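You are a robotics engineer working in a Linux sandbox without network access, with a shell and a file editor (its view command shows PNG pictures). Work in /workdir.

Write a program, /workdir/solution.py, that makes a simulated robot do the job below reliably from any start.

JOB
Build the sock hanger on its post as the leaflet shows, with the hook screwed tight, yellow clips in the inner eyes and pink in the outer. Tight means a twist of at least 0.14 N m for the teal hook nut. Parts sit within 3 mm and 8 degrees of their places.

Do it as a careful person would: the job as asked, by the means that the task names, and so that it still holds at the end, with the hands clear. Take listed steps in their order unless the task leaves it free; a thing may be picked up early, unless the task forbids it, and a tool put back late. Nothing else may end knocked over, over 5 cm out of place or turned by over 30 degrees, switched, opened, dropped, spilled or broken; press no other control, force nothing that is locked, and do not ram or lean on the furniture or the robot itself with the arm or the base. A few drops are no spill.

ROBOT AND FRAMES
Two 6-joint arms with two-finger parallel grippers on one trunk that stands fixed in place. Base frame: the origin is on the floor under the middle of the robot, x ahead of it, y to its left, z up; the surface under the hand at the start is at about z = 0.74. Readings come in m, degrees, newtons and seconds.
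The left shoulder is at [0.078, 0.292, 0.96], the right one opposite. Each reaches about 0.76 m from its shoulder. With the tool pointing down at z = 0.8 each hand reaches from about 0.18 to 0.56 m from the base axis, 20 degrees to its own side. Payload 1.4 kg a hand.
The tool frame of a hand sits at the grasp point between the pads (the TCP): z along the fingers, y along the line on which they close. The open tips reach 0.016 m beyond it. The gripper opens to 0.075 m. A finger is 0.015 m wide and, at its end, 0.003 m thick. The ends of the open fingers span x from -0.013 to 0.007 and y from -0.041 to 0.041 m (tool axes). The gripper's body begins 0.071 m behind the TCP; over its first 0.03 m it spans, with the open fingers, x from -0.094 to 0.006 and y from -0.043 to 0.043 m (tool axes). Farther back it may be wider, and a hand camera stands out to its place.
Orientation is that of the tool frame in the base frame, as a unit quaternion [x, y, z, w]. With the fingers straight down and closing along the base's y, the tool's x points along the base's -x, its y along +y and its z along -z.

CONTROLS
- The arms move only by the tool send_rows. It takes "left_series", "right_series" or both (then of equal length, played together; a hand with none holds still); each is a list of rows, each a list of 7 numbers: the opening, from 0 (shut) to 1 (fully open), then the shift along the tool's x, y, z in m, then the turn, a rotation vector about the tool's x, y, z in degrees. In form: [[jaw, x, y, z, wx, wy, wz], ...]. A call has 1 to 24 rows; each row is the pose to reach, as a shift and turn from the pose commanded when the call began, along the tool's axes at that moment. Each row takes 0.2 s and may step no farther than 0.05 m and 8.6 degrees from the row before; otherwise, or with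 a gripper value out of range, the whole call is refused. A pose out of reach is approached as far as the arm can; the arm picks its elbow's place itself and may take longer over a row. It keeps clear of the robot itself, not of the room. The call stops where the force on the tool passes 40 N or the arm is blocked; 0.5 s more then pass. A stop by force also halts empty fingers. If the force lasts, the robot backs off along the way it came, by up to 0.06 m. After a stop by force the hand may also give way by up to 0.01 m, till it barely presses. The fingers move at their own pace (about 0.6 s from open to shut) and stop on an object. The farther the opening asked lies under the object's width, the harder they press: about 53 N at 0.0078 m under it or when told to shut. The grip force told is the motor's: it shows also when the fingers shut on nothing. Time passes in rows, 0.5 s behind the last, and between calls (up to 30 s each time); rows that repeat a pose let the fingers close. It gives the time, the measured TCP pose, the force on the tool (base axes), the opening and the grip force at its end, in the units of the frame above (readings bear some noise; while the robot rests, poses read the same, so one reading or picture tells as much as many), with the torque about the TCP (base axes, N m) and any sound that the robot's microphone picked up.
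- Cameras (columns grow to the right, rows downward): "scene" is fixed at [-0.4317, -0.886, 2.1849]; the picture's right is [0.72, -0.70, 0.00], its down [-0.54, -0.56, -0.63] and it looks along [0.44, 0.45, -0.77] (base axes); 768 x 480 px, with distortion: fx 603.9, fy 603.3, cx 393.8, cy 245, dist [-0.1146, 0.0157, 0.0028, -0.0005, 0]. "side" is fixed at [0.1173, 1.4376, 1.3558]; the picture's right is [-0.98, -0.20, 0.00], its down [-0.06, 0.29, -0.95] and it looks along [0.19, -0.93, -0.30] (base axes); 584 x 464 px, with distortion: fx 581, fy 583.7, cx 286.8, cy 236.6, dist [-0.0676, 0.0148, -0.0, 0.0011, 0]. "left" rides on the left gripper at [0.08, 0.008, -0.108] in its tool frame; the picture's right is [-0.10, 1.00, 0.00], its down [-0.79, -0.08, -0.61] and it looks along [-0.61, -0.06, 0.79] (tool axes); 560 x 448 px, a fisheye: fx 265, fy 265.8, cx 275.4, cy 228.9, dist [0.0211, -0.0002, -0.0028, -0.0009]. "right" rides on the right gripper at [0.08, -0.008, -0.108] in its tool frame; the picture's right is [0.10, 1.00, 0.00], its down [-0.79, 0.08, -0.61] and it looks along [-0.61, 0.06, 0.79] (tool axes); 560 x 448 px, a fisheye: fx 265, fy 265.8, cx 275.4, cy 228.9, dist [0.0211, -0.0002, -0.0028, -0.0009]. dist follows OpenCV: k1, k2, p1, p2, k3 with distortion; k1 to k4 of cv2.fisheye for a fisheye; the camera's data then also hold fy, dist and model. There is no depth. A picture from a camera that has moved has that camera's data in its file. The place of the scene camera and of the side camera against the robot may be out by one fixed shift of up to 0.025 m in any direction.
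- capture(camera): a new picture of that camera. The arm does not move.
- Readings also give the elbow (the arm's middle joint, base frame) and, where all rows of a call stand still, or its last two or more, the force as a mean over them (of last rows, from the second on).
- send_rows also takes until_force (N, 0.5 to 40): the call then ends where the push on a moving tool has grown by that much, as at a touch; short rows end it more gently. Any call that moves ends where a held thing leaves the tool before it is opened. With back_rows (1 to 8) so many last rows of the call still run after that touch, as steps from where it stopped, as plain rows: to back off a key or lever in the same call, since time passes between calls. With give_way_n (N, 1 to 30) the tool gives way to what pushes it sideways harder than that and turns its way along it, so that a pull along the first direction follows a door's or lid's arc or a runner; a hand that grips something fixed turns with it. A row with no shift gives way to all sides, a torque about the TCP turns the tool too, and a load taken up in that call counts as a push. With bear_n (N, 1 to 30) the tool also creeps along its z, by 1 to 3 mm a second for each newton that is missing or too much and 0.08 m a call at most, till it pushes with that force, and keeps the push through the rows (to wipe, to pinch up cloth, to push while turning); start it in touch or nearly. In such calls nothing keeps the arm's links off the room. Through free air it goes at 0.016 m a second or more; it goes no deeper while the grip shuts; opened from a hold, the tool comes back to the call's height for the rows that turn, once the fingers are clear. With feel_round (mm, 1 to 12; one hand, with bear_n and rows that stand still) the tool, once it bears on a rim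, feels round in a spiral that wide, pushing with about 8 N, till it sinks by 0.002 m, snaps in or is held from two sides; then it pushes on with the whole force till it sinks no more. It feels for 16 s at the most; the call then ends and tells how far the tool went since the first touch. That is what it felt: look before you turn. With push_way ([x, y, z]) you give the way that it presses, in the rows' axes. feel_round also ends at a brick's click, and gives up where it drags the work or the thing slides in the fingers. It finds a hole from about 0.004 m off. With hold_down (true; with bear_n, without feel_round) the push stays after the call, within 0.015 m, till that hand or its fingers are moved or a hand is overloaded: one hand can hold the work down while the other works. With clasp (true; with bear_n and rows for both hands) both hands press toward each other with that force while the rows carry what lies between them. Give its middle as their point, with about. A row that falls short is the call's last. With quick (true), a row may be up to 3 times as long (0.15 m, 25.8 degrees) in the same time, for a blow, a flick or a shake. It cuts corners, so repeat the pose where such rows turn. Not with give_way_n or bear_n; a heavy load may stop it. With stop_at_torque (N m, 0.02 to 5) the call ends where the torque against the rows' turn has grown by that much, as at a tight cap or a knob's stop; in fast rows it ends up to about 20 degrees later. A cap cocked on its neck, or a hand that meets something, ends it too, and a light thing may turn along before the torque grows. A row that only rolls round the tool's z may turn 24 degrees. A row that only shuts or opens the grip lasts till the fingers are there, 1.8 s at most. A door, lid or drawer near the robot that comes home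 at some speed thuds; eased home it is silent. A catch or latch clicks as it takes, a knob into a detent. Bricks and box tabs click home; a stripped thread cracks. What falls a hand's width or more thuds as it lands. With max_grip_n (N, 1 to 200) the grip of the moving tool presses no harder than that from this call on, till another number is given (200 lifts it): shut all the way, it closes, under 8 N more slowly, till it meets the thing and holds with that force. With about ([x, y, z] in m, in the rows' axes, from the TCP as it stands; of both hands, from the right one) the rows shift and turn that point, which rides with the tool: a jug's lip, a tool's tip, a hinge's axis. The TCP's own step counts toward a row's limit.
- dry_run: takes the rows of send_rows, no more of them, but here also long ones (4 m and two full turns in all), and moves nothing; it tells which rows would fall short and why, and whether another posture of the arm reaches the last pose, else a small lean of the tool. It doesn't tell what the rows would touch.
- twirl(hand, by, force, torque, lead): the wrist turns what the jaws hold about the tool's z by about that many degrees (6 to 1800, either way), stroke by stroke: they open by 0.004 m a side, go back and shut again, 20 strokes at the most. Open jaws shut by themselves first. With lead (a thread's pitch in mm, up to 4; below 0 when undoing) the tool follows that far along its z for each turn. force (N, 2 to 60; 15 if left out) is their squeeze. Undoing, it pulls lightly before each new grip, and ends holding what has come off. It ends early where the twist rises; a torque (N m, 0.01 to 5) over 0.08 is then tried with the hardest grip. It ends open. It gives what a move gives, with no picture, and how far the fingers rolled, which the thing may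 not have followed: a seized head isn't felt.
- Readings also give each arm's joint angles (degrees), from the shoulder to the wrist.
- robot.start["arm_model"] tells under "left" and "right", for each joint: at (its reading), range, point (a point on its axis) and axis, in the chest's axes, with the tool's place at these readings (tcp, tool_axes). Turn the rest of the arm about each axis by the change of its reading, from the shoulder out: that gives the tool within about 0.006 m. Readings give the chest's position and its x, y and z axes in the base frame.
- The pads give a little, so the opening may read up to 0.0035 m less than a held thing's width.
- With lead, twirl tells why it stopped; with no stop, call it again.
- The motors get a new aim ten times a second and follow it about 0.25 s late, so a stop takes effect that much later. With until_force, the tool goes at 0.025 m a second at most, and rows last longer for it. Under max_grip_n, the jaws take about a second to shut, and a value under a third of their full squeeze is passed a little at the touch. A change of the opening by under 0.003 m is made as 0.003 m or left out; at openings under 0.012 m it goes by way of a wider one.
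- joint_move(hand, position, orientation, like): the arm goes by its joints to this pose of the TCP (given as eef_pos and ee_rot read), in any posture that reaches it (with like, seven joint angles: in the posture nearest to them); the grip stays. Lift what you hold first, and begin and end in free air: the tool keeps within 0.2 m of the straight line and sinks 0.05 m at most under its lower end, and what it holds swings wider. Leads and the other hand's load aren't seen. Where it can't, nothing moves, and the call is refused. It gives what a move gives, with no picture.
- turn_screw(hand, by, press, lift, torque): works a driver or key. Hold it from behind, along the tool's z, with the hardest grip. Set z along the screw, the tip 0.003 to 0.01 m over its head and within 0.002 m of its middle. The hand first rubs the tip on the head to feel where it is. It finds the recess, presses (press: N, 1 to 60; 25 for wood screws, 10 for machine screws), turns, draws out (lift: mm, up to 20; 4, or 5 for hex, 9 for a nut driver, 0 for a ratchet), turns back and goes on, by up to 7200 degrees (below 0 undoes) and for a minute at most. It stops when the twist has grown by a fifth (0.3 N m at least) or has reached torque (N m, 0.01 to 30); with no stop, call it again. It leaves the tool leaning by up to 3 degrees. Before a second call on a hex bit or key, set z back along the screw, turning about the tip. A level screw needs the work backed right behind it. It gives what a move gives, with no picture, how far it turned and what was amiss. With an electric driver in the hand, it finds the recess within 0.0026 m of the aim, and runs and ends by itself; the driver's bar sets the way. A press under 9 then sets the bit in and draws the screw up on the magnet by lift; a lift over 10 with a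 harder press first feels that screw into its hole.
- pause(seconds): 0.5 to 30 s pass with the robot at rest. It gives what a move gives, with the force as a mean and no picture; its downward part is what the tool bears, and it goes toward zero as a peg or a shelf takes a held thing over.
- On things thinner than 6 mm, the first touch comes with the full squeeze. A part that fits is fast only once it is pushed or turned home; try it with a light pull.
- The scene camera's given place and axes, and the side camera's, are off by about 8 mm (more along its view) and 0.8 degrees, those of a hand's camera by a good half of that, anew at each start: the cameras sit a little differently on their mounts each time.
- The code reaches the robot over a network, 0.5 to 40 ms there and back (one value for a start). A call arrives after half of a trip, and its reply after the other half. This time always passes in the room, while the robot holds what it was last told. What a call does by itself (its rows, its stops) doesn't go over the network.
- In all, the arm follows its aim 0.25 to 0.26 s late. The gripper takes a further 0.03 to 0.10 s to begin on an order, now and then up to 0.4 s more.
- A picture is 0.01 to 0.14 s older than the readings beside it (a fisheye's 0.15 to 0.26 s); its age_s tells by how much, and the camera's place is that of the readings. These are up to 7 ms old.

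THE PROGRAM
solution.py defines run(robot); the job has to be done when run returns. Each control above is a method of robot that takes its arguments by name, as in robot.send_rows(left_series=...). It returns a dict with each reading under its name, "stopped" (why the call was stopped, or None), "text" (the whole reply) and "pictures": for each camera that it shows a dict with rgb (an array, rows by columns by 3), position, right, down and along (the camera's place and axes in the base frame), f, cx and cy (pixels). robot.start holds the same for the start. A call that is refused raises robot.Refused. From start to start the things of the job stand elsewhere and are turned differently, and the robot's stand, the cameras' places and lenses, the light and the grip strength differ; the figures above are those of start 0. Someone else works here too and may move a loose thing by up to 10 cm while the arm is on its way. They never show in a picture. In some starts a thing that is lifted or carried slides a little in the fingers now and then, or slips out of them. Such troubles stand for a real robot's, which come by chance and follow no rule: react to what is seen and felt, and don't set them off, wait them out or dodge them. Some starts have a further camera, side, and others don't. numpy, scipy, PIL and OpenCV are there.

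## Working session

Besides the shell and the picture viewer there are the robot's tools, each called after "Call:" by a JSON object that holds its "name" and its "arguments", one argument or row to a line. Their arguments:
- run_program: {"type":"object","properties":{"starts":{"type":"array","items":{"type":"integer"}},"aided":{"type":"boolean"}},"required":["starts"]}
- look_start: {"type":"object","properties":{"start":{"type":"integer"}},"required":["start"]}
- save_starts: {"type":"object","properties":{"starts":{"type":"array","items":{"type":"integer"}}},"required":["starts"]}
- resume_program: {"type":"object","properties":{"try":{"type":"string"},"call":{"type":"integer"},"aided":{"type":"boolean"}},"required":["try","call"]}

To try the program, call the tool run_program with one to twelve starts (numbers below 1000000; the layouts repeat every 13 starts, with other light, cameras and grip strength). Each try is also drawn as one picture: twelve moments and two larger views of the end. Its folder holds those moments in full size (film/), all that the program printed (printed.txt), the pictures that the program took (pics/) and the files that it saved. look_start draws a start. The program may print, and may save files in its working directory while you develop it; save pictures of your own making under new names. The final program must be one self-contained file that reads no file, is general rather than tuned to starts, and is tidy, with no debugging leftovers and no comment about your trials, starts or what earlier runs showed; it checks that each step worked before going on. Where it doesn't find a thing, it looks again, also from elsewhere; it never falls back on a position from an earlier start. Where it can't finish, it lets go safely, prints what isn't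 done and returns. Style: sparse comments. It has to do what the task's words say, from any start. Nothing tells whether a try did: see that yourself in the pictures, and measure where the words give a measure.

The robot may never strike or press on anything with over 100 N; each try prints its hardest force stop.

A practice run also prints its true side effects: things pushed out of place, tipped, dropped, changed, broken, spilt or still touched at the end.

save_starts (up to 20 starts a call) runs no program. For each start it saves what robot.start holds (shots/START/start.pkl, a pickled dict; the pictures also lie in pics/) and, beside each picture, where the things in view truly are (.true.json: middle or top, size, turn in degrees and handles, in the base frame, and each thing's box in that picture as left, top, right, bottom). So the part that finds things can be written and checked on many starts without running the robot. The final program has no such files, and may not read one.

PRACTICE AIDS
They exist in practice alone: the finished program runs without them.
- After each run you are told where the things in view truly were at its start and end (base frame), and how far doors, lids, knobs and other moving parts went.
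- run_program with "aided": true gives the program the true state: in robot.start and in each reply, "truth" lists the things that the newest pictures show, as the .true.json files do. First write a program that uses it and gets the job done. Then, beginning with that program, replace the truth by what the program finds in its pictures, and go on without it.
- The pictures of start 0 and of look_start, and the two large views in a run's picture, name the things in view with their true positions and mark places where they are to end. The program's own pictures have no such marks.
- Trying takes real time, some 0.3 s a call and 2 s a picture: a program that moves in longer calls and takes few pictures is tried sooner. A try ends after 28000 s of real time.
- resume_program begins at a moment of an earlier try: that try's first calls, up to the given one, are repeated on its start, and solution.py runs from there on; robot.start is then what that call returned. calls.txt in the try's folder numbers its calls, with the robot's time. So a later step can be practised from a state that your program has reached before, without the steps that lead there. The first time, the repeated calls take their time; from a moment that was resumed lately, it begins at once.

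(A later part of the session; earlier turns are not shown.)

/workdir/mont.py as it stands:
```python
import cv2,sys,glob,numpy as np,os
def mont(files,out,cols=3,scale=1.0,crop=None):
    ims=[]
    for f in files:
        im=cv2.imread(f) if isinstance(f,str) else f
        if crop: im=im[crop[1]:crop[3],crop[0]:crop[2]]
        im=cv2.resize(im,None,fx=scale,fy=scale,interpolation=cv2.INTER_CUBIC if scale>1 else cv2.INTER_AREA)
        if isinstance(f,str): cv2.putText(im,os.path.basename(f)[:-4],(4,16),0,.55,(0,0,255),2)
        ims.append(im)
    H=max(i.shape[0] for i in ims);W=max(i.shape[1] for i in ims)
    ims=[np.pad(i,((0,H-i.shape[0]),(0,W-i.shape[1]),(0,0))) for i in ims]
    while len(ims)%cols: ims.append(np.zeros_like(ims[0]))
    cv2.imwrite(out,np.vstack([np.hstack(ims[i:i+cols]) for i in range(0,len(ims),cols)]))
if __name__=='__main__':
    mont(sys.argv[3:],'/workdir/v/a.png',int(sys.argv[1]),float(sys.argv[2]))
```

```bash
cd /workdir/src; cat g_plan.py; cd ..; cat mock.py u.py solution.py
```

```text
from f_world import *


# ---------------------------------------------------------------- planning

BACK_OFF = 30 * MM


def surface(shape, count, keep=lambda points: points[:, 0] < 9):
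    cloud = np.random.default_rng(0).uniform(shape.low, shape.high, (150000, 3))
    cloud = np.concatenate([shape.edges[:, 0], cloud[abs(shape.distance(cloud) + 0.4 * MM) < 0.4 * MM][:4000]])
    return thinned(cloud[keep(cloud)], count)


def hand_points():
    """Rows of a point on the hand, the side of the finger that it rides on, and the room that it needs."""
    camera = Shape([box(BLACK, (-20, 20), (-28, 28), (-36, 4), placed(80, 0, -108) @ spin(EY, -37 * DEG)),
                    box(BLACK, (10, 80), (-25, 25), (-150, -112))])
    body = Shape([box(BLACK, (-94, 7), (-43, 43), (-110, -71)), box(BLACK, (-90, 7), (-22, 22), (-71, -55)),
                  box(BLACK, (-84, 0), (-42, 42), (-270, -110))])
    groups = [(surface(camera, 70), 0, 4), (surface(body, 200, lambda p: p[:, 2] > -0.112), 0, 2),
              (surface(body, 50, lambda p: p[:, 2] < -0.112), 0, 10)]
    for side, finger in FINGERS.items():
        groups += [(surface(finger, 60, lambda p: p[:, 2] > -0.01), side, 0),
                   (surface(finger, 100, lambda p: p[:, 2] < -0.01), side, 1)]
    return np.array([[*point, side, room * MM] for points, side, room in groups for point in points])


HAND = hand_points()
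HAND_CORNERS = HAND[np.unique((HAND[:, :3] @ Rotation.random(300, 0).as_matrix()[:, 0].T).argmax(0))]


def hand_cloud(width, points=HAND):
    return points[:, :3] + np.asarray(width)[..., None, None] / 2 * points[:, 3:4] * EY


class Grasps:
    """Ways to hold a kind of part: the tool's pose in the part's frame, the width there, and a cost."""

    DEPTHS = [(0, 2, 0.0), (1, 7, 0.2), (2, 10, 0.7), (3, 12.5, 1.5)]
    SPARES = [(14, 0), (7, 1)]

    def __init__(self, kind, pinches):
        rows = []
        for point, axis, width, cost, swings in pinches:
            pinch = frame(np.array(point) * MM) @ spin(EZ, axis * DEG) @ spin(EY, math.pi - np.radians(swings))
            for x, z, shallow in self.DEPTHS[:3 if width > 20 and kind is not DISC else 4]:
                rows += [(pose, width * MM, (width + spare) * MM, cost + shallow + tight) for pose in pinch @ placed(-x, 0, -z)
                         for spare, tight in self.SPARES[:2 if kind in CLIPS else 1]]
        poses, widths, openings, costs = map(np.array, zip(*rows))
        fits = np.ones(len(poses), bool)
        for back, width, least in ((0, widths, -1.6), (0, openings, 1.5), (15, openings, 1.5), (30, openings, 1.5)):
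            points = apply(poses @ placed(0, 0, -back), hand_cloud(width))
            fits &= kind.shape.distance(points.reshape(-1, 3)).reshape(len(poses), -1).min(1) > least * MM
        self.poses, self.widths, self.openings, self.costs = poses[fits], widths[fits], openings[fits], costs[fits]


ABOVE, AROUND = np.arange(-60, 61, 10), np.arange(-180, 180, 10)
GRASPS = {
    ARM: Grasps(ARM, [((x, 0, 5), axis, 14, cost, ABOVE) for axis in (0, 180)
                      for x, cost in ((22, 0.2), (28, 0), (80, 1), (86, 1))]),
    DISC: Grasps(DISC, [((0, 0, 4), 0, 57, 0, ABOVE)]),
    NUT: Grasps(NUT, [((0, 0, 9), axis, 27.6, 0.5, AROUND) for axis in range(0, 360, 15)]
                + [((0, 0, RING_HEIGHT), axis, 46.8, 2, AROUND) for axis in (90, 270)]
                + [((0, 0, RING_HEIGHT + RING - 4), axis, 7, 0, ABOVE) for axis in (0, 180)])}
for clip in CLIPS:
    GRASPS[clip] = Grasps(clip, [((0, 0, z), 90, width, cost, AROUND)
                                 for z, width, cost in ((8, 21.6, 0), (-27, 12, 2), (-47, 11, 3))])


class Station:
    """A place for a part: its poses that come to the same, and the way out of there."""

    def __init__(self, kind, pose, slide=np.zeros(3), cost=0.0, any_turn=False):
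        self.pose, self.cost = pose, cost
        upright = abs(pose[2, 2]) > 0.6
        if kind.round and not upright:
            level = frame(pose[:3, 3], along(pose[:3, 2], np.cross(EZ, pose[:3, 2])))
            self.poses = level @ kind.symmetries[[0, 1, 11, 12, 13, 23]]
        else:
            self.poses = pose @ (turns(24) if any_turn else kind.symmetries)
        self.slide = slide
        self.rise = slide + (72 if kind in CLIPS and upright else 28) * MM * EZ


def stance_cost(arm, tools):
    """Low for a hand that points down with its joints well inside their limits."""
    room = slack(arm.calibration.rough_joints(tools)) / DEG
    return np.where(room > 2, (np.maximum(14 - room, 0) / 10) ** 2 + 2 * (1 + tools[..., 2, 2]), np.inf)


def room_cost(room):
    return np.where(room > 0.6 * MM, 1.5 * (np.maximum(6 - room / MM, 0) / 5) ** 2, np.inf)


Step = namedtuple("Step", "arm tool width opening source target cost")


class Planner:
    STEP_COST = 5

    def __init__(self, world, arms):
        self.world, self.arms = world, arms

    def room(self, tools, width, without=None, far=8 * MM):
        points = apply(tools, hand_cloud(width))
        return np.minimum((self.world.distance(points, without, far + 10 * MM) - HAND[:, 4]).min(-1), far)

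    def part_room(self, part, poses, far=15 * MM):
        return self.world.distance(apply(poses, part.kind.skin), part, far).min(-1)

    def exits(self, part):
        """Straight up if that is free; otherwise slides out from under what covers the part."""
        kind = part.kind
        straight = Station(kind, part.pose)
        least = min(self.part_room(part, part.pose), 0) - 0.7 * MM

        def free(station):
            way = np.concatenate([np.linspace(0 * EZ, station.slide, 8), np.linspace(station.slide, station.rise, 6)])
            room = self.part_room(part, shifted(part.pose, way))
            return room.min() > least and room[-3:].min() > 3 * MM

        if apart(kind, np.concatenate([kind.stows, PLACES[kind]]), part.pose).min() < 8 * MM or free(straight):
            return [straight]
        found = []
        for way in turns(16)[:, :3, 0]:
            slides = (Station(kind, part.pose, (length * way + 2 * EZ) * MM, length / 40) for length in range(15, 110, 15))
            found += itertools.islice(filter(free, slides), 1)
        return found or [straight]

    def vacant(self, part, poses):
        others = np.array([p.centre for p in self.world.parts if p is not part and p.kind.round == part.kind.round] + [np.zeros(3)])
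        return [pose for pose in poses if np.linalg.norm(others - apply(pose, part.kind.centre), axis=1).min() > 22 * MM]

    def stows(self, part):
        poses = self.vacant(part, part.kind.stows)
        return [Station(part.kind, pose, any_turn=part.kind is NUT) for pose in poses
                if part.kind is not ARM or self.part_room(part, shifted(pose, 4 * MM * EZ)) > 3 * MM]

    def rests(self, part):
        """Free spots on the mat."""
        kind = part.kind
        lying = kind.rests[:1] if kind.round else kind.rests
        lying = (turns(1 if kind is DISC else 12)[:, None] @ lying).reshape(-1, 4, 4)
        lying = shifted(lying, -apply(lying, kind.centre[None])[:, 0] * [1, 1, 0])
        poses = np.concatenate([placed(x, y, MAT_TOP) @ lying for x in range(-125, 90, 50) for y in range(-140, 380, 65)])
        skin = apply(poses, kind.skin[:70])
        on_mat = (skin[..., 0].min(1) > -0.165) & (skin[..., 0].max(1) < 0.125) & (skin[..., 1].max(1) < 0.405)
        poses, skin = poses[on_mat], skin[on_mat]
        skin[..., 2] = np.maximum(skin[..., 2], (MAT_TOP + 9) * MM)
        free = np.ones(len(poses), bool)
        for lift in (0, 15 * MM, 30 * MM):
            free &= self.world.distance(skin + lift * EZ, part, 10 * MM).min(1) > 8 * MM
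        return [Station(kind, pose, cost=0.5) for pose in poses[free]]

    def visit_room(self, part, tools, widths, openings, slides, rises):
        """Room round the open hand as it comes in, and round the shut one on the part's way out."""
        rooms = [self.room(tools @ frame(-back * BACK_OFF * EZ), openings, part) for back in (0, 0.5, 1)]
        rooms += [self.room(shifted(tools, shift), widths, part) for shift in (slides / 2, slides, (slides + rises) / 2, rises)]
        return np.min(rooms, axis=0)

    def visit_cost(self, arm, tools, rises):
        return (stance_cost(arm, tools) + stance_cost(arm, shifted(tools, rises))
                + stance_cost(arm, tools @ frame(-BACK_OFF * EZ))) / 3

    def first_step(self, part, goals, spurned=()):
        """The first move of the cheapest chain of grasps that brings a part to one of the goals, or None."""
        exits = self.exits(part)
        step = self.cheapest(part, exits, goals, [], spurned)
        if step is None or step.cost > 2.4 * self.STEP_COST:
            step = self.cheapest(part, exits, goals, self.stows(part) + self.rests(part), spurned) or step
        return step

    def cheapest(self, part, exits, goals, stops, spurned):
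        """Shortest path over visits (a station, a hand and a grasp); only promising ones are checked for room."""
        grasps, stations = GRASPS[part.kind], exits + goals + stops
        count = len(grasps.poses)
        visits = []
        for s, station in enumerate(stations):
            rows = (station.poses[:, None, 2:3] @ grasps.poses)[:, :, 0]
            heights = np.einsum("vgi,gpi->vgp", rows[..., :3], hand_cloud(grasps.openings, HAND_CORNERS))
            floor = (MAT_TOP if station.pose[2, 3] > 0.757 or s >= len(exits) else TABLE_TOP) * MM
            room = (heights - HAND_CORNERS[:, 4]).min(-1) + rows[..., 3] - floor
            v, g = np.nonzero((room > 0.6 * MM) & (rows[..., 2] < 0.1))
            visits.append((np.full(len(g), s), g, station.poses[v] @ grasps.poses[g], room[v, g]))
        place, grasp, tools, room = map(np.concatenate, zip(*visits))
        slides, rises, extra = (np.array([getattr(s, name) for s in stations])[place] for name in ("slide", "rise", "cost"))
        base = np.array([self.visit_cost(arm, tools, rises) + extra for arm in self.arms])
        for arm, tool in spurned:
            near = (place < len(exits)) & (abs(tools - tool)[:, :3, :3].max((1, 2)) < 0.3)
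            base[self.arms.index(arm), near & (np.linalg.norm((tools - tool)[:, :3, 3], axis=1) < 15 * MM)] += 3
        hand, visit = np.nonzero(np.isfinite(base))
        base, grip, at = base[hand, visit], hand * count + grasp[visit], place[visit]
        grip_cost = np.tile(grasps.costs, 2) + self.STEP_COST
        checked = np.zeros(len(room), bool)

        def least(index, values, size):
            result = np.full(size, np.inf)
            np.minimum.at(result, index, values)
            return result

        def spread_from(first, last, cost):
            resting_cost = np.full(len(stations), np.inf)
            for _ in range(3):
                resting_cost[first:last] = 0
                holding_cost = least(grip, resting_cost[at] + cost, 2 * count)
                resting_cost = least(at, (holding_cost + grip_cost)[grip] + cost, len(stations))
            resting_cost[first:last] = 0
            return resting_cost, holding_cost

        def through(cost):
            come, come_held = spread_from(0, len(exits), cost)
            go, go_held = spread_from(len(exits), len(exits) + len(goals), cost)
            cost = cost + grip_cost[grip]
            return cost + come[at] + go_held[grip], cost + come_held[grip] + go[at], go

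        for _ in range(60):
            cost = base + room_cost(room[visit])
            total = np.minimum(*through(cost)[:2])
            known = np.where(checked[visit], cost, np.inf)
            picks, _, go = through(known)
            picks = np.where(at < len(exits), picks, np.inf)
            if picks.min(initial=np.inf) <= total.min(initial=np.inf) + 0.3:
                break
            total[checked[visit]] = np.inf
            batch = np.argsort(total)[:120]
            batch = np.unique(visit[batch[np.isfinite(total[batch])]])
            room[batch] = self.visit_room(part, tools[batch], grasps.widths[grasp[batch]], grasps.openings[grasp[batch]],
                                          slides[batch], rises[batch])
            checked[batch] = True
        if not np.isfinite(picks).any():
            return None
        pick = picks.argmin()
        put = np.where((grip == grip[pick]) & (at >= len(exits)), known + go[at], np.inf).argmin()
        g = grasp[visit[pick]]
        return Step(self.arms[hand[pick]], tools[visit[pick]], grasps.widths[g], grasps.openings[g],
                    stations[at[pick]], stations[at[put]], picks[pick])

    def best_pose(self, arm, station, opening):
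        """Of a station's poses, the one that suits the way the part is held; None if none does."""
        part = arm.held
        poses = station.pose @ turns(72) if part.kind.round else station.poses
        tools = poses @ inv(arm.hold)
        cost = self.visit_cost(arm, tools, station.rise)
        best = np.argsort(cost)[:min(40, np.isfinite(cost).sum())]
        if not len(best):
            return None
        cost = cost[best] + room_cost(self.visit_room(part, tools[best], arm.width, opening, station.slide, station.rise) + 1.2 * MM)
        return poses[best[cost.argmin()]] if np.isfinite(cost.min()) else None

    def path_room(self, arm, joints):
        tools = arm.calibration.tool(arm.q, arm.way) @ inv(forward(arm.hand, arm.q + arm.calibration.state[6:12]))
        tools = tools @ forward(arm.hand, joints + arm.calibration.state[6:12])
        room = self.room(tools, arm.width, arm.held, 14 * MM)
        return np.minimum(room, self.part_room(arm.held, tools @ arm.hold)) if arm.held else room

    def route(self, arm, goal):
        """Corners of a path among the joints that keeps the hand and its load clear, or None."""
        def raised(q, shift):
            return np.clip(inverse(arm.hand, shifted(forward(arm.hand, q), shift)), *(LIMITS + [DEG, -DEG]).T)

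        def clear(corners):
            joints = [np.linspace(a, b, 2 + int(np.linalg.norm((b - a) * [0.5, 0.5, 0.4, 0.25, 0.2, 0.1]) / (8 * MM)))
                      for a, b in zip([arm.q] + corners, corners)]
            joints = np.concatenate(joints)
            way = forward(arm.hand, joints)[:, :3, 3]
            need = np.min([end - 1.5 * MM + 0.2 * np.linalg.norm(way - way[i], axis=1) for i, end in zip((0, -1), ends)], axis=0)
            return (self.path_room(arm, joints) > np.minimum(need, 12 * MM)).all()

        ends = self.path_room(arm, np.array([arm.q, goal]))
        rng = self.world.rng
        paths = [[goal]]
        for height in (25, 50, 80, 120):
            first, last = raised(arm.q, height * MM * EZ), raised(goal, height * MM * EZ)
            paths += [[first, goal], [last, goal], [first, last, goal]]
        for _ in range(40):
            shifts = rng.normal([-10, 0, 70], [30, 30, 30], (3, 3)) * MM
            paths.append([raised(arm.q, shifts[0] / 2), raised((arm.q + goal) / 2, shifts[1] + 40 * MM * EZ), raised(goal, shifts[2] / 2), goal])
        return next(filter(clear, paths), None)

    def viewpoint(self, arms, points, before=(), without=None, reach=0.22):
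        """An arm and its joints for a clear view of the points, from another side than the views before."""
        rng, middle, count = self.world.rng, points.mean(0), 1500
        options = []
        for arm in arms:
            tools = tool_pose(np.zeros(3), rng.uniform(-2, 2, count), rng.uniform(-0.4, 0.9, count), rng.normal(0, 0.3, count))
            cameras = tools @ arm.mount
            sight = cameras[:, :3, :3] @ unit(np.array([0, -0.3, 1]))
            distance = reach * rng.uniform(0.85, 1.7, count)
            eyes = middle - sight * distance[:, None]
            tools[:, :3, 3] = eyes - cameras[:, :3, 3]
            cost = stance_cost(arm, tools) + 3 * distance / reach + 8 * np.maximum(sight[:, 2] + 0.7, 0)
            for view in before:
                cost += 6 * np.exp((sight @ unit(middle - view.pose[:3, 3]) - 1) / 0.08)
            best = np.argsort(cost)[:min(50, np.isfinite(cost).sum())]
            scene = Scene(self.world.items(without))
            for i in best[self.room(tools[best], OPENING, far=25 * MM) > 20 * MM] if len(best) else ():
                seen = scene.cast(eyes[i], unit(points - eyes[i]))[0] > np.linalg.norm(points - eyes[i], axis=1) - 3 * MM
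                options.append((cost[i] - 5 * seen.mean(), arm, tools[i]))
        _, arm, tool = min(options, key=lambda option: option[0], default=(0, None, None))
        return arm, arm and arm.calibration.joints(tool, arm.way)
"""Own crude stand-in for the robot: kinematics with errors, flat rendering, attach/drop. For catching code errors only."""
import sys,os,pickle,time,runpy;sys.path.insert(0,'/workdir/src')
from e_arm import *
from t5h import HUB as HUBS
class Refused(Exception): pass
def kinds(): return {k.name:k for k in [ARM,DISC,NUT]+CLIPS}
def nominal():
    P=[['hanger arm',frame(np.array([-135,199+57*k,759])*MM)] for k in range(4)]+[['clamp disc',frame(np.array([65,235,757])*MM)],['hook nut',frame([.05,.39,.749])@spin(EZ,1.)@NUT.rests[0]]]
    return P+[[CLIPS[(i+k)%2].name,frame(np.array([x,y,DECK])*MM)@spin(EZ,math.pi/2)] for i,x in enumerate(RACKS) for k,y in enumerate(RACK_HOLES)]
class Mock:
    Refused=Refused
    def __init__(s,n,parts=None):
        s.rng=r=np.random.default_rng(n);st=pickle.load(open(f'/workdir/shots/{n%13}/start.pkl','rb'));s.pic0=st['pictures'];s.B=frame(HUBS[n%13]);s.t=0;s.calls=0
        f=f'/workdir/layouts/{n%13}.pkl';K=kinds()
        s.parts=[[K[a],T] for a,T in (parts or (pickle.load(open(f,'rb')) if os.path.exists(f) else nominal()))]
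        s.q={h:read_joints(st,h) for h in HANDS};s.cmd={h:forward(h,s.q[h]) for h in HANDS};s.w={h:.075 for h in HANDS};s.held={h:None for h in HANDS}
        s.off={h:r.normal(0,2*DEG,6)*[.5,.5,1,1,1,1] for h in HANDS};s.M0={h:inv(s.cmd[h])@View(st['pictures'][h]).pose for h in HANDS}
        s.M={h:nudged(s.M0[h],r.multivariate_normal(np.zeros(6),spread(3,.25))) for h in HANDS};s.worst=0
        s.start=s.reply();s.start['pictures']={h:s.shot(h) for h in HANDS}
    def tool(s,h): return inv(s.B)@forward(h,s.q[h]+s.off[h])
    def reply(s,stopped=None):
        d=dict(t=s.t,stopped=stopped,text='')
        for h in HANDS:
            q=s.q[h]*([-1,1,1,1,-1,-1] if h=='left' else 1)+[0,0,0,0,math.pi/2,0];T=forward(h,s.q[h])
            d.update({h+'_joint angles':np.insert(q/DEG,2,0).round(1),h+'_eef_pos':T[:3,3].round(4),h+'_width':s.w[h],h+'_contact_force':[0,0,0],h+'_mean force':[0,0,0],h+'_torque':[0,0,0],h+'_grip_force':50*(s.held[h] is not None)})
        return d
    def shot(s,h):
        p=dict(s.pic0[h]);v=View(p);v.mount=s.M[h];v.width=s.w[h];v.pose=s.tool(h)@v.mount
        d,c,_=v.render(FIXED+[(k.shape,T) for k,T in s.parts],STEP)
        p['rgb']=np.clip(cv2.GaussianBlur(PAINT[c]*(d>0)[...,None],(0,0),.6*STEP)+s.rng.normal(0,1.5,c.shape+(3,)),0,255).astype(np.uint8)
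        C=forward(h,s.q[h])@s.M0[h];p.update(position=C[:3,3],right=C[:3,0],down=C[:3,1],along=C[:3,2]);return p
    def capture(s,camera): s.calls+=1;return dict(pictures={camera:s.shot(camera)})
    def pause(s,seconds): s.t+=seconds;return s.reply()
    def gap(s,pts,skip): return min([sh.distance(apply(inv(T),pts)).min() for sh,T in FIXED+[(p[0].shape,p[1]) for p in s.parts if p is not skip]])
    def jaws(s,h,w):
        T=s.tool(h)
        if s.held[h] is not None and w>s.w[h]+.002:
            p=s.held[h][0];s.held[h]=None
            for _ in range(400):
                if s.gap(apply(shifted(p[1],-.0005*EZ),p[0].skin),p)<-.0004: break
                p[1]=shifted(p[1],-.0005*EZ)
        if s.held[h] is None:
            for p in s.parts:
                e=apply(inv(T)@p[1],p[0].shape.edges[:,0]);e=e[(e[:,2]<.016)&(e[:,2]>-.05)&(e[:,0]<.007)&(e[:,0]>-.020+e[:,2])&(abs(e[:,1])<s.w[h]/2+.001)]
                if len(e) and np.ptp(e[:,1])>w:
                    p[1]=shifted(p[1],-T[:3,1]*(e[:,1].max()+e[:,1].min())/2);s.held[h]=(p,inv(T)@p[1]);w=np.ptp(e[:,1]);break
            s.w[h]=w
    def send_rows(s,left_series=None,right_series=None,**kw):
        h,rows=('left',left_series) if left_series else ('right',right_series);s.calls+=1
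        if not 0<len(rows)<=24: raise Refused('rows')
        T0=last=s.cmd[h];stopped=None
        for r in rows:
            T=T0@frame(r[1:4],rot(np.radians(r[4:])));g=gap(T,last);last=T
            if np.linalg.norm(g[:3])>.05 or np.linalg.norm(g[3:])>8.6*DEG: raise Refused('step')
        for r in rows:
            T=T0@frame(r[1:4],rot(np.radians(r[4:])));c=inverse(h,T);s.t+=.2
            if slack(c)<-2.5*DEG: print('MOCK limit',h,(c/DEG).round())
            q0=s.q[h];lag=FRICTION_LAG+s.rng.normal(0,.06*DEG,6);s.q[h]=np.clip(q0,c-lag,c+lag);s.cmd[h]=T;s.jaws(h,r[0]*.075)
            tool=s.tool(h);p=s.held[h] and s.held[h][0]
            if p: p[1]=tool@s.held[h][1]
            pts=np.concatenate([apply(F,sh.edges[::3,0]) for sh,F in gripper_items(tool,s.w[h])[:2]]+([apply(p[1],p[0].skin)] if p else []))
            d=s.gap(pts,p)
            if d<-.0012: print('MOCK hit %.1f'%(d/MM),h,(tool[:3,3]/MM).round(),p and p[0].name);s.worst=min(s.worst,d)
        s.t+=.5;return s.reply(stopped)
STEP=1
if __name__=='__main__':
    os.makedirs('/tmp/mock',exist_ok=True);os.chdir('/tmp/mock');t=time.time();m=Mock(int(sys.argv[1]))
    runpy.run_path(sys.argv[2] if len(sys.argv)>2 else '/workdir/solution.py')['run'](m)
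    print('mock: sim %.0f s, %d calls, real %.0f s'%(m.t,m.calls,time.time()-t))
import sys; sys.path.insert(0,'/workdir/src')
from f_world import *
import pickle,glob,time
from mont import mont
np.set_printoptions(precision=2,suppress=True,linewidth=170)
U=np.r_[[MM]*3,[DEG]*3]
def load(f):
    d=pickle.load(open(f,'rb'))
    for v in d['V']: v.rgb=v.rgb.astype(np.float32);v.balance()
    return d
def show(T): return '%s z%s x%s'%((T[:3,3]/MM).round(1),T[:3,2].round(2),T[:3,0].round(2))
def overlay(v,items,idx=None,scale=2,around=None,size=120):
    sc=Scene(items+gripper_items(v.tool,v.width));o=Outline(v,sc,range(len(items)) if idx is None else idx,3,3000)
    im=cv2.resize(np.uint8(v.rgb[...,::-1]),None,fx=scale,fy=scale,interpolation=cv2.INTER_CUBIC)
    for p in o.pixels: cv2.circle(im,tuple(int(round(x)) for x in (p+.5)*scale-.5),0 if scale<4 else 1,(0,0,255),-1)
    if around is not None:
        c=(v.project(around)*scale).astype(int);s=size*scale//2;im=np.pad(im,((s,s),(s,s),(0,0)))
        c=np.clip(c,0,[im.shape[1]-2*s,im.shape[0]-2*s]);im=im[c[1]:c[1]+2*s,c[0]:c[0]+2*s]
    return im
import sys; sys.path.insert(0,'/workdir/src')
from h_job import *
def run(robot):
    w=Worker(robot);w.wake();w.survey()
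    pickle.dump([[p.kind.name,p.pose] for p in w.world.parts],open('parts.pkl','wb'));pickle.dump((w.world.bare,[a.calibration for a in w.arms]),open('state.pkl','wb'))
    print(len(w.world.parts),len(KEPT))
```

View /workdir/start0/pics/000_scene.png

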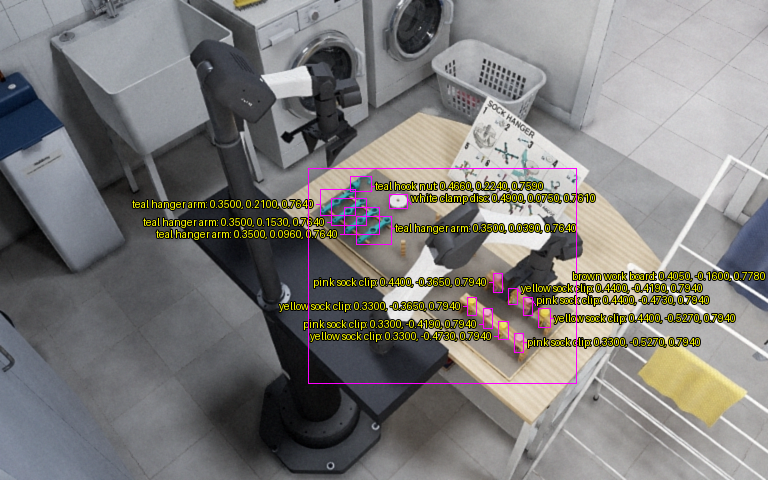

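```bash
cd /workdir; cat mont.py; ls v pics runs runs/011_start2 runs/011_start2/film | head -90; cat runs/011_start2/log.txt | head -70; cat shots/0/pics/000_scene.true.json | head -c 3000
```

```text
import cv2,sys,glob,numpy as np,os
def mont(files,out,cols=3,scale=1.0,crop=None):
    ims=[]
    for f in files:
        im=cv2.imread(f) if isinstance(f,str) else f
        if crop: im=im[crop[1]:crop[3],crop[0]:crop[2]]
        im=cv2.resize(im,None,fx=scale,fy=scale,interpolation=cv2.INTER_CUBIC if scale>1 else cv2.INTER_AREA)
        if isinstance(f,str): cv2.putText(im,os.path.basename(f)[:-4],(4,16),0,.55,(0,0,255),2)
        ims.append(im)
    H=max(i.shape[0] for i in ims);W=max(i.shape[1] for i in ims)
    ims=[np.pad(i,((0,H-i.shape[0]),(0,W-i.shape[1]),(0,0))) for i in ims]
    while len(ims)%cols: ims.append(np.zeros_like(ims[0]))
    cv2.imwrite(out,np.vstack([np.hstack(ims[i:i+cols]) for i in range(0,len(ims),cols)]))
if __name__=='__main__':
    mont(sys.argv[3:],'/workdir/v/a.png',int(sys.argv[1]),float(sys.argv[2]))
pics:

runs:
002_start2
004_start0
005_start10
005_start2
005_start7
006_start1
006_start12
006_start4
006_start5
006_start6
006_start9
007_start10
007_start7
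008_start10
008_start7
009_start1
009_start2
009_start3
009_start4
010_start1
010_start2
010_start3
010_start4
011_start1
011_start11
011_start2
011_start3
011_start4
011_start5
011_start6
011_start8
011_start9

runs/011_start2:
calls.txt
film
film.png
log.txt
parts.pkl
pics
printed.txt
solution.py
state.pkl
views

runs/011_start2/film:
00_0s.png
01_12s.png
02_23s.png
03_31s.png
04_46s.png
05_63s.png
06_107s.png
07_128s.png
08_155s.png
09_167s.png
10_188s.png
11_202s.png

v:
a.png
all.txt
b.png
left.png
right.png
scene.png
side.png
  13  board [np.float64(0.82)] 618
  13  look r 0.82 610 span 30 [-37.1  10.    6.2  -2.   -2.1   3.1]
  28  board [np.float64(0.84)] 578
  28  look l 0.84 575 span 30 [18.1 -8.4  7.  -0.9 -1.  -2.1]
  38  look r 0.87 135 span 30 [-12.7  -2.9  -5.9   0.5   0.6   0. ]
  46  look r 0.96 291 span 12 [ 1.1  2.7 -0.1  0.5 -0.   0.1]
  53  look r 0.91 310 span 12 [ 2.1  1.3  1.4  0.4 -0.4  0.3]
  61  look r 0.93 322 span 12 [-1.2  0.6 -0.8  0.1  0.2 -0. ]
  72  look l 0.68 190 span 30 [-2.4  1.  -2.8  0.4  0.6  0.1]
  81  look l 0.71 178 span 15 [ 0.8  1.2  0.5  0.  -0.1 -0.1]
  84  look l 0.73 108 span 16 [ 0.   0.6 -0.1  0.1 -0.2  0. ]
  93  look l 0.74 277 span 9 [ 0.8 -1.6 -0.   0.1 -0.2  0.1]
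  97  found hanger arm [-134.7  313.1  758.8] z[-0.    0.01  1.  ] x[1. 0. 0.] 0.91 408
 101  found hanger arm [-134.8  370.2  758.9] z[0.   0.01 1.  ] x[ 1.  0. -0.] 0.93 332
 107  found hanger arm [-134.6  199.1  758.5] z[-0.   -0.01  1.  ] x[1. 0. 0.] 0.92 281
 113  found hanger arm [-134.7  256.   758.8] z[-0.  0.  1.] x[1. 0. 0.] 0.95 295
 136  found yellow clip [  14.8 -259.   815.7] z[0.   0.01 1.  ] x[ 0.2   0.98 -0.01] 0.92 139
 143  found yellow clip [   5.9 -350.1  758.7] z[0.71 0.69 0.11] x[-0.69  0.72 -0.07] 0.78 135
 150  found yellow clip [-66.8 -87.8 759.4] z[0.89 0.44 0.1 ] x[-0.16  0.1   0.98] 0.79 96
 157  found yellow clip [-107.5 -320.8  759.4] z[ 0.48 -0.87  0.11] x[ 0.88  0.48 -0.04] 0.75 83
 165  found pink clip [  15.  -313.   815.7] z[-0.01  0.01  1.  ] x[-0.4   0.91 -0.02] 0.88 121
 174  found pink clip [ -95.  -259.2  815.8] z[-0.    0.03  1.  ] x[-0.12  0.99 -0.03] 0.92 82
 181  found pink clip [ -94.9 -367.2  815.5] z[-0.01 -0.    1.  ] x[0.01 1.   0.  ] 0.87 65
 189  found pink clip [  40.7 -219.9  759.5] z[-0.8  -0.59  0.13] x[ 0.58 -0.81 -0.12] 0.82 68
 221  look r 0.97 268 span 9 [ 0.   1.4 -0.3  0.2  0.1  0. ]
 231  look r 0.99 101 span 9 [-0.1 -2.1 -0.5 -0.3  0.1  0. ]
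 233  look r 0.99 221 span 9 [-1.4 -2.8 -0.5 -0.3  0.2 -0.1]
 241  look r 0.98 278 span 9 [-1.9  1.1 -0.2  0.1  0.1 -0. ]
 250  look l 0.92 203 span 9 [ 0.5  2.4 -0.3  0.2 -0.1 -0.1]
 255  look l 0.85 190 span 9 [-0.5 -1.2  0.6 -0.2 -0.1  0.2]
 262  look l 0.94 91 span 9 [-0.4 -0.1 -0.3 -0.  -0.  -0.1]
 268  look l 0.89 117 span 9 [ 0.  -1.1  0.2 -0.1  0.1  0.1]
 274  found hook nut [138.4 366.8 763. ] z[-0.87 -0.49 -0.02] x[ 0.45 -0.77 -0.45] 0.76 346
 285  look r 0.95 494 span 9 [ 1.1  0.7  0.2  0.  -0.1 -0.1]
 290  look r 0.90 121 span 9 [-0.1 -0.8  0.5 -0.1 -0.1  0.1]
 297  look r 0.99 131 span 9 [-0.1  2.9 -0.6  0.3 -0.   0.1]
 304  look r 0.97 217 span 9 [-0.1 -1.2  0.6 -0.   0.1  0. ]
 313  look l 0.81 144 span 9 [-1.1 -0.8  0.8 -0.1  0.2 -0.1]
 317  look l 0.86 308 span 9 [ 0.7 -0.1 -0.5 -0.   0.1 -0.1]
 327  look r 0.80 81 span 11 [ 1.9 -4.1 -2.2 -0.6  0.1 -0. ]
 333  look r 0.78 119 span 9 [ 0.1  1.2  1.7  0.3 -0.3  0.1]
 335  found clamp disc [ 65.2 235.  756.6] z[0. 0. 1.] x[ 1.    0.03 -0.  ] 0.99 320
{"time_s": 0.0, "things": [{"name": "teal hanger arm", "centre": [0.35, 0.21, 0.764], "size": [0.135, 0.026, 0.01], "yaw": 0.0, "tilt": 0, "foot_top_z": [0.759, 0.769], "box": [320, 189, 355, 215]}, {"name": "yellow sock clip", "centre": [0.33, -0.365, 0.794], "size": [0.022, 0.022, 0.074], "yaw": -90.0, "tilt": 0, "foot_top_z": [0.757, 0.831], "box": [467, 297, 476, 315]}, {"name": "pink sock clip", "centre": [0.33, -0.419, 0.794], "size": [0.022, 0.022, 0.074], "yaw": -90.0, "tilt": 0, "foot_top_z": [0.757, 0.831], "box": [483, 308, 492, 328]}, {"name": "teal hanger arm", "centre": [0.35, 0.153, 0.764], "size": [0.135, 0.026, 0.01], "yaw": 0.0, "tilt": 0, "foot_top_z": [0.759, 0.769], "box": [331, 198, 366, 225]}, {"name": "yellow sock clip", "centre": [0.33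, -0.473, 0.794], "size": [0.022, 0.022, 0.074], "yaw": -90.0, "tilt": 0, "foot_top_z": [0.757, 0.831], "box": [498, 321, 508, 339]}, {"name": "pink sock clip", "centre": [0.33, -0.527, 0.794], "size": [0.022, 0.022, 0.074], "yaw": -90.0, "tilt": 0, "foot_top_z": [0.757, 0.831], "box": [514, 333, 523, 352]}, {"name": "teal hanger arm", "centre": [0.35, 0.096, 0.764], "size": [0.135, 0.026, 0.01], "yaw": 0.0, "tilt": 0, "foot_top_z": [0.759, 0.769], "box": [344, 207, 379, 234]}, {"name": "yellow sock clip", "centre": [0.44, -0.419, 0.794], "size": [0.022, 0.022, 0.074], "yaw": -90.0, "tilt": 0, "foot_top_z": [0.757, 0.831], "box": [508, 288, 517, 304]}, {"name": "pink sock clip", "centre": [0.44, -0.365, 0.794], "size": [0.022, 0.022, 0.074], "yaw": -90.0, "tilt": 0, "foot_top_z": [0.757, 0.831], "box": [493, 273, 502, 292]}, {"name": "teal hanger arm", "centre": [0.35, 0.039, 0.764], "size": [0.135, 0.026, 0.01], "yaw": 0.0, "tilt": 0, "foot_top_z": [0.759, 0.769], "box": [356, 216, 391, 244]}, {"name": "yellow sock clip", "centre": [0.44, -0.527, 0.794], "size": [0.022, 0.022, 0.074], "yaw": -90.0, "tilt": 0, "foot_top_z": [0.757, 0.831], "box": [538, 308, 550, 327]}, {"name": "pink sock clip", "centre": [0.44, -0.473, 0.794], "size": [0.022, 0.022, 0.074], "yaw": -90.0, "tilt": 0, "foot_top_z": [0.757, 0.831], "box": [523, 297, 532, 315]}, {"name": "white clamp disc", "centre": [0.49, 0.075, 0.761], "size": [0.054, 0.057, 0.008], "yaw": -90.0, "tilt": 0, "foot_top_z": [0.757, 0.765], "box": [389, 194, 407, 208]}, {"name": "teal hook nut", "centre": [0.466, 0.224, 0.759], "size": [0.049, 0.028, 0.081], "yaw": 94.0, "tilt": 100, "foot_top_z": [0.737, 0.781], "box": [350, 176, 371, 191]}, {"name": "hanger hub", "centre": [0.425, -0.16, 0.82], "size": [0.058, 0.058, 0.054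], "yaw": -90.0, "tilt": 0, "foot_top_z": [0.793, 0.847]}, {"name": "brown work board", "centre": [0.405, -0.16, 0.778], "size": [0.82, 0.3, 0.077], "yaw": -90.0, "tilt": 0, "foot_top_z": [0.74, 0.817], "box": [308, 168, 576, 383]}]}
```

```bash
cd /workdir; ls runs/002_start2/pics runs/004_start0/pics | head -70; python3 -c "
import glob
from mont import mont
f=sorted(glob.glob('runs/004_start0/pics/*.png'))
mont(f[:24],'v/a.png',6,.3)"
```

```text
runs/002_start2/pics:
000_left.json
000_left.png
000_right.json
000_right.png
000_scene.json
000_scene.png
000_side.json
000_side.png

runs/004_start0/pics:
000_left.json
000_left.png
000_right.json
000_right.png
000_scene.json
000_scene.png
000_side.json
000_side.png
002_right.json
002_right.png
004_right.json
004_right.png
007_right.json
007_right.png
009_right.json
009_right.png
011_right.json
011_right.png
014_right.json
014_right.png
016_right.json
016_right.png
018_right.json
018_right.png
021_right.json
021_right.png
023_right.json
023_right.png
026_right.json
026_right.png
028_right.json
028_right.png
031_right.json
031_right.png
033_right.json
033_right.png
036_right.json
036_right.png
038_left.json
038_left.png
040_left.json
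040_left.png
043_left.json
043_left.png
045_left.json
045_left.png
047_left.json
047_left.png
050_left.json
050_left.png
052_left.json
052_left.png
055_left.json
055_left.png
057_left.json
057_left.png
060_left.json
060_left.png
```

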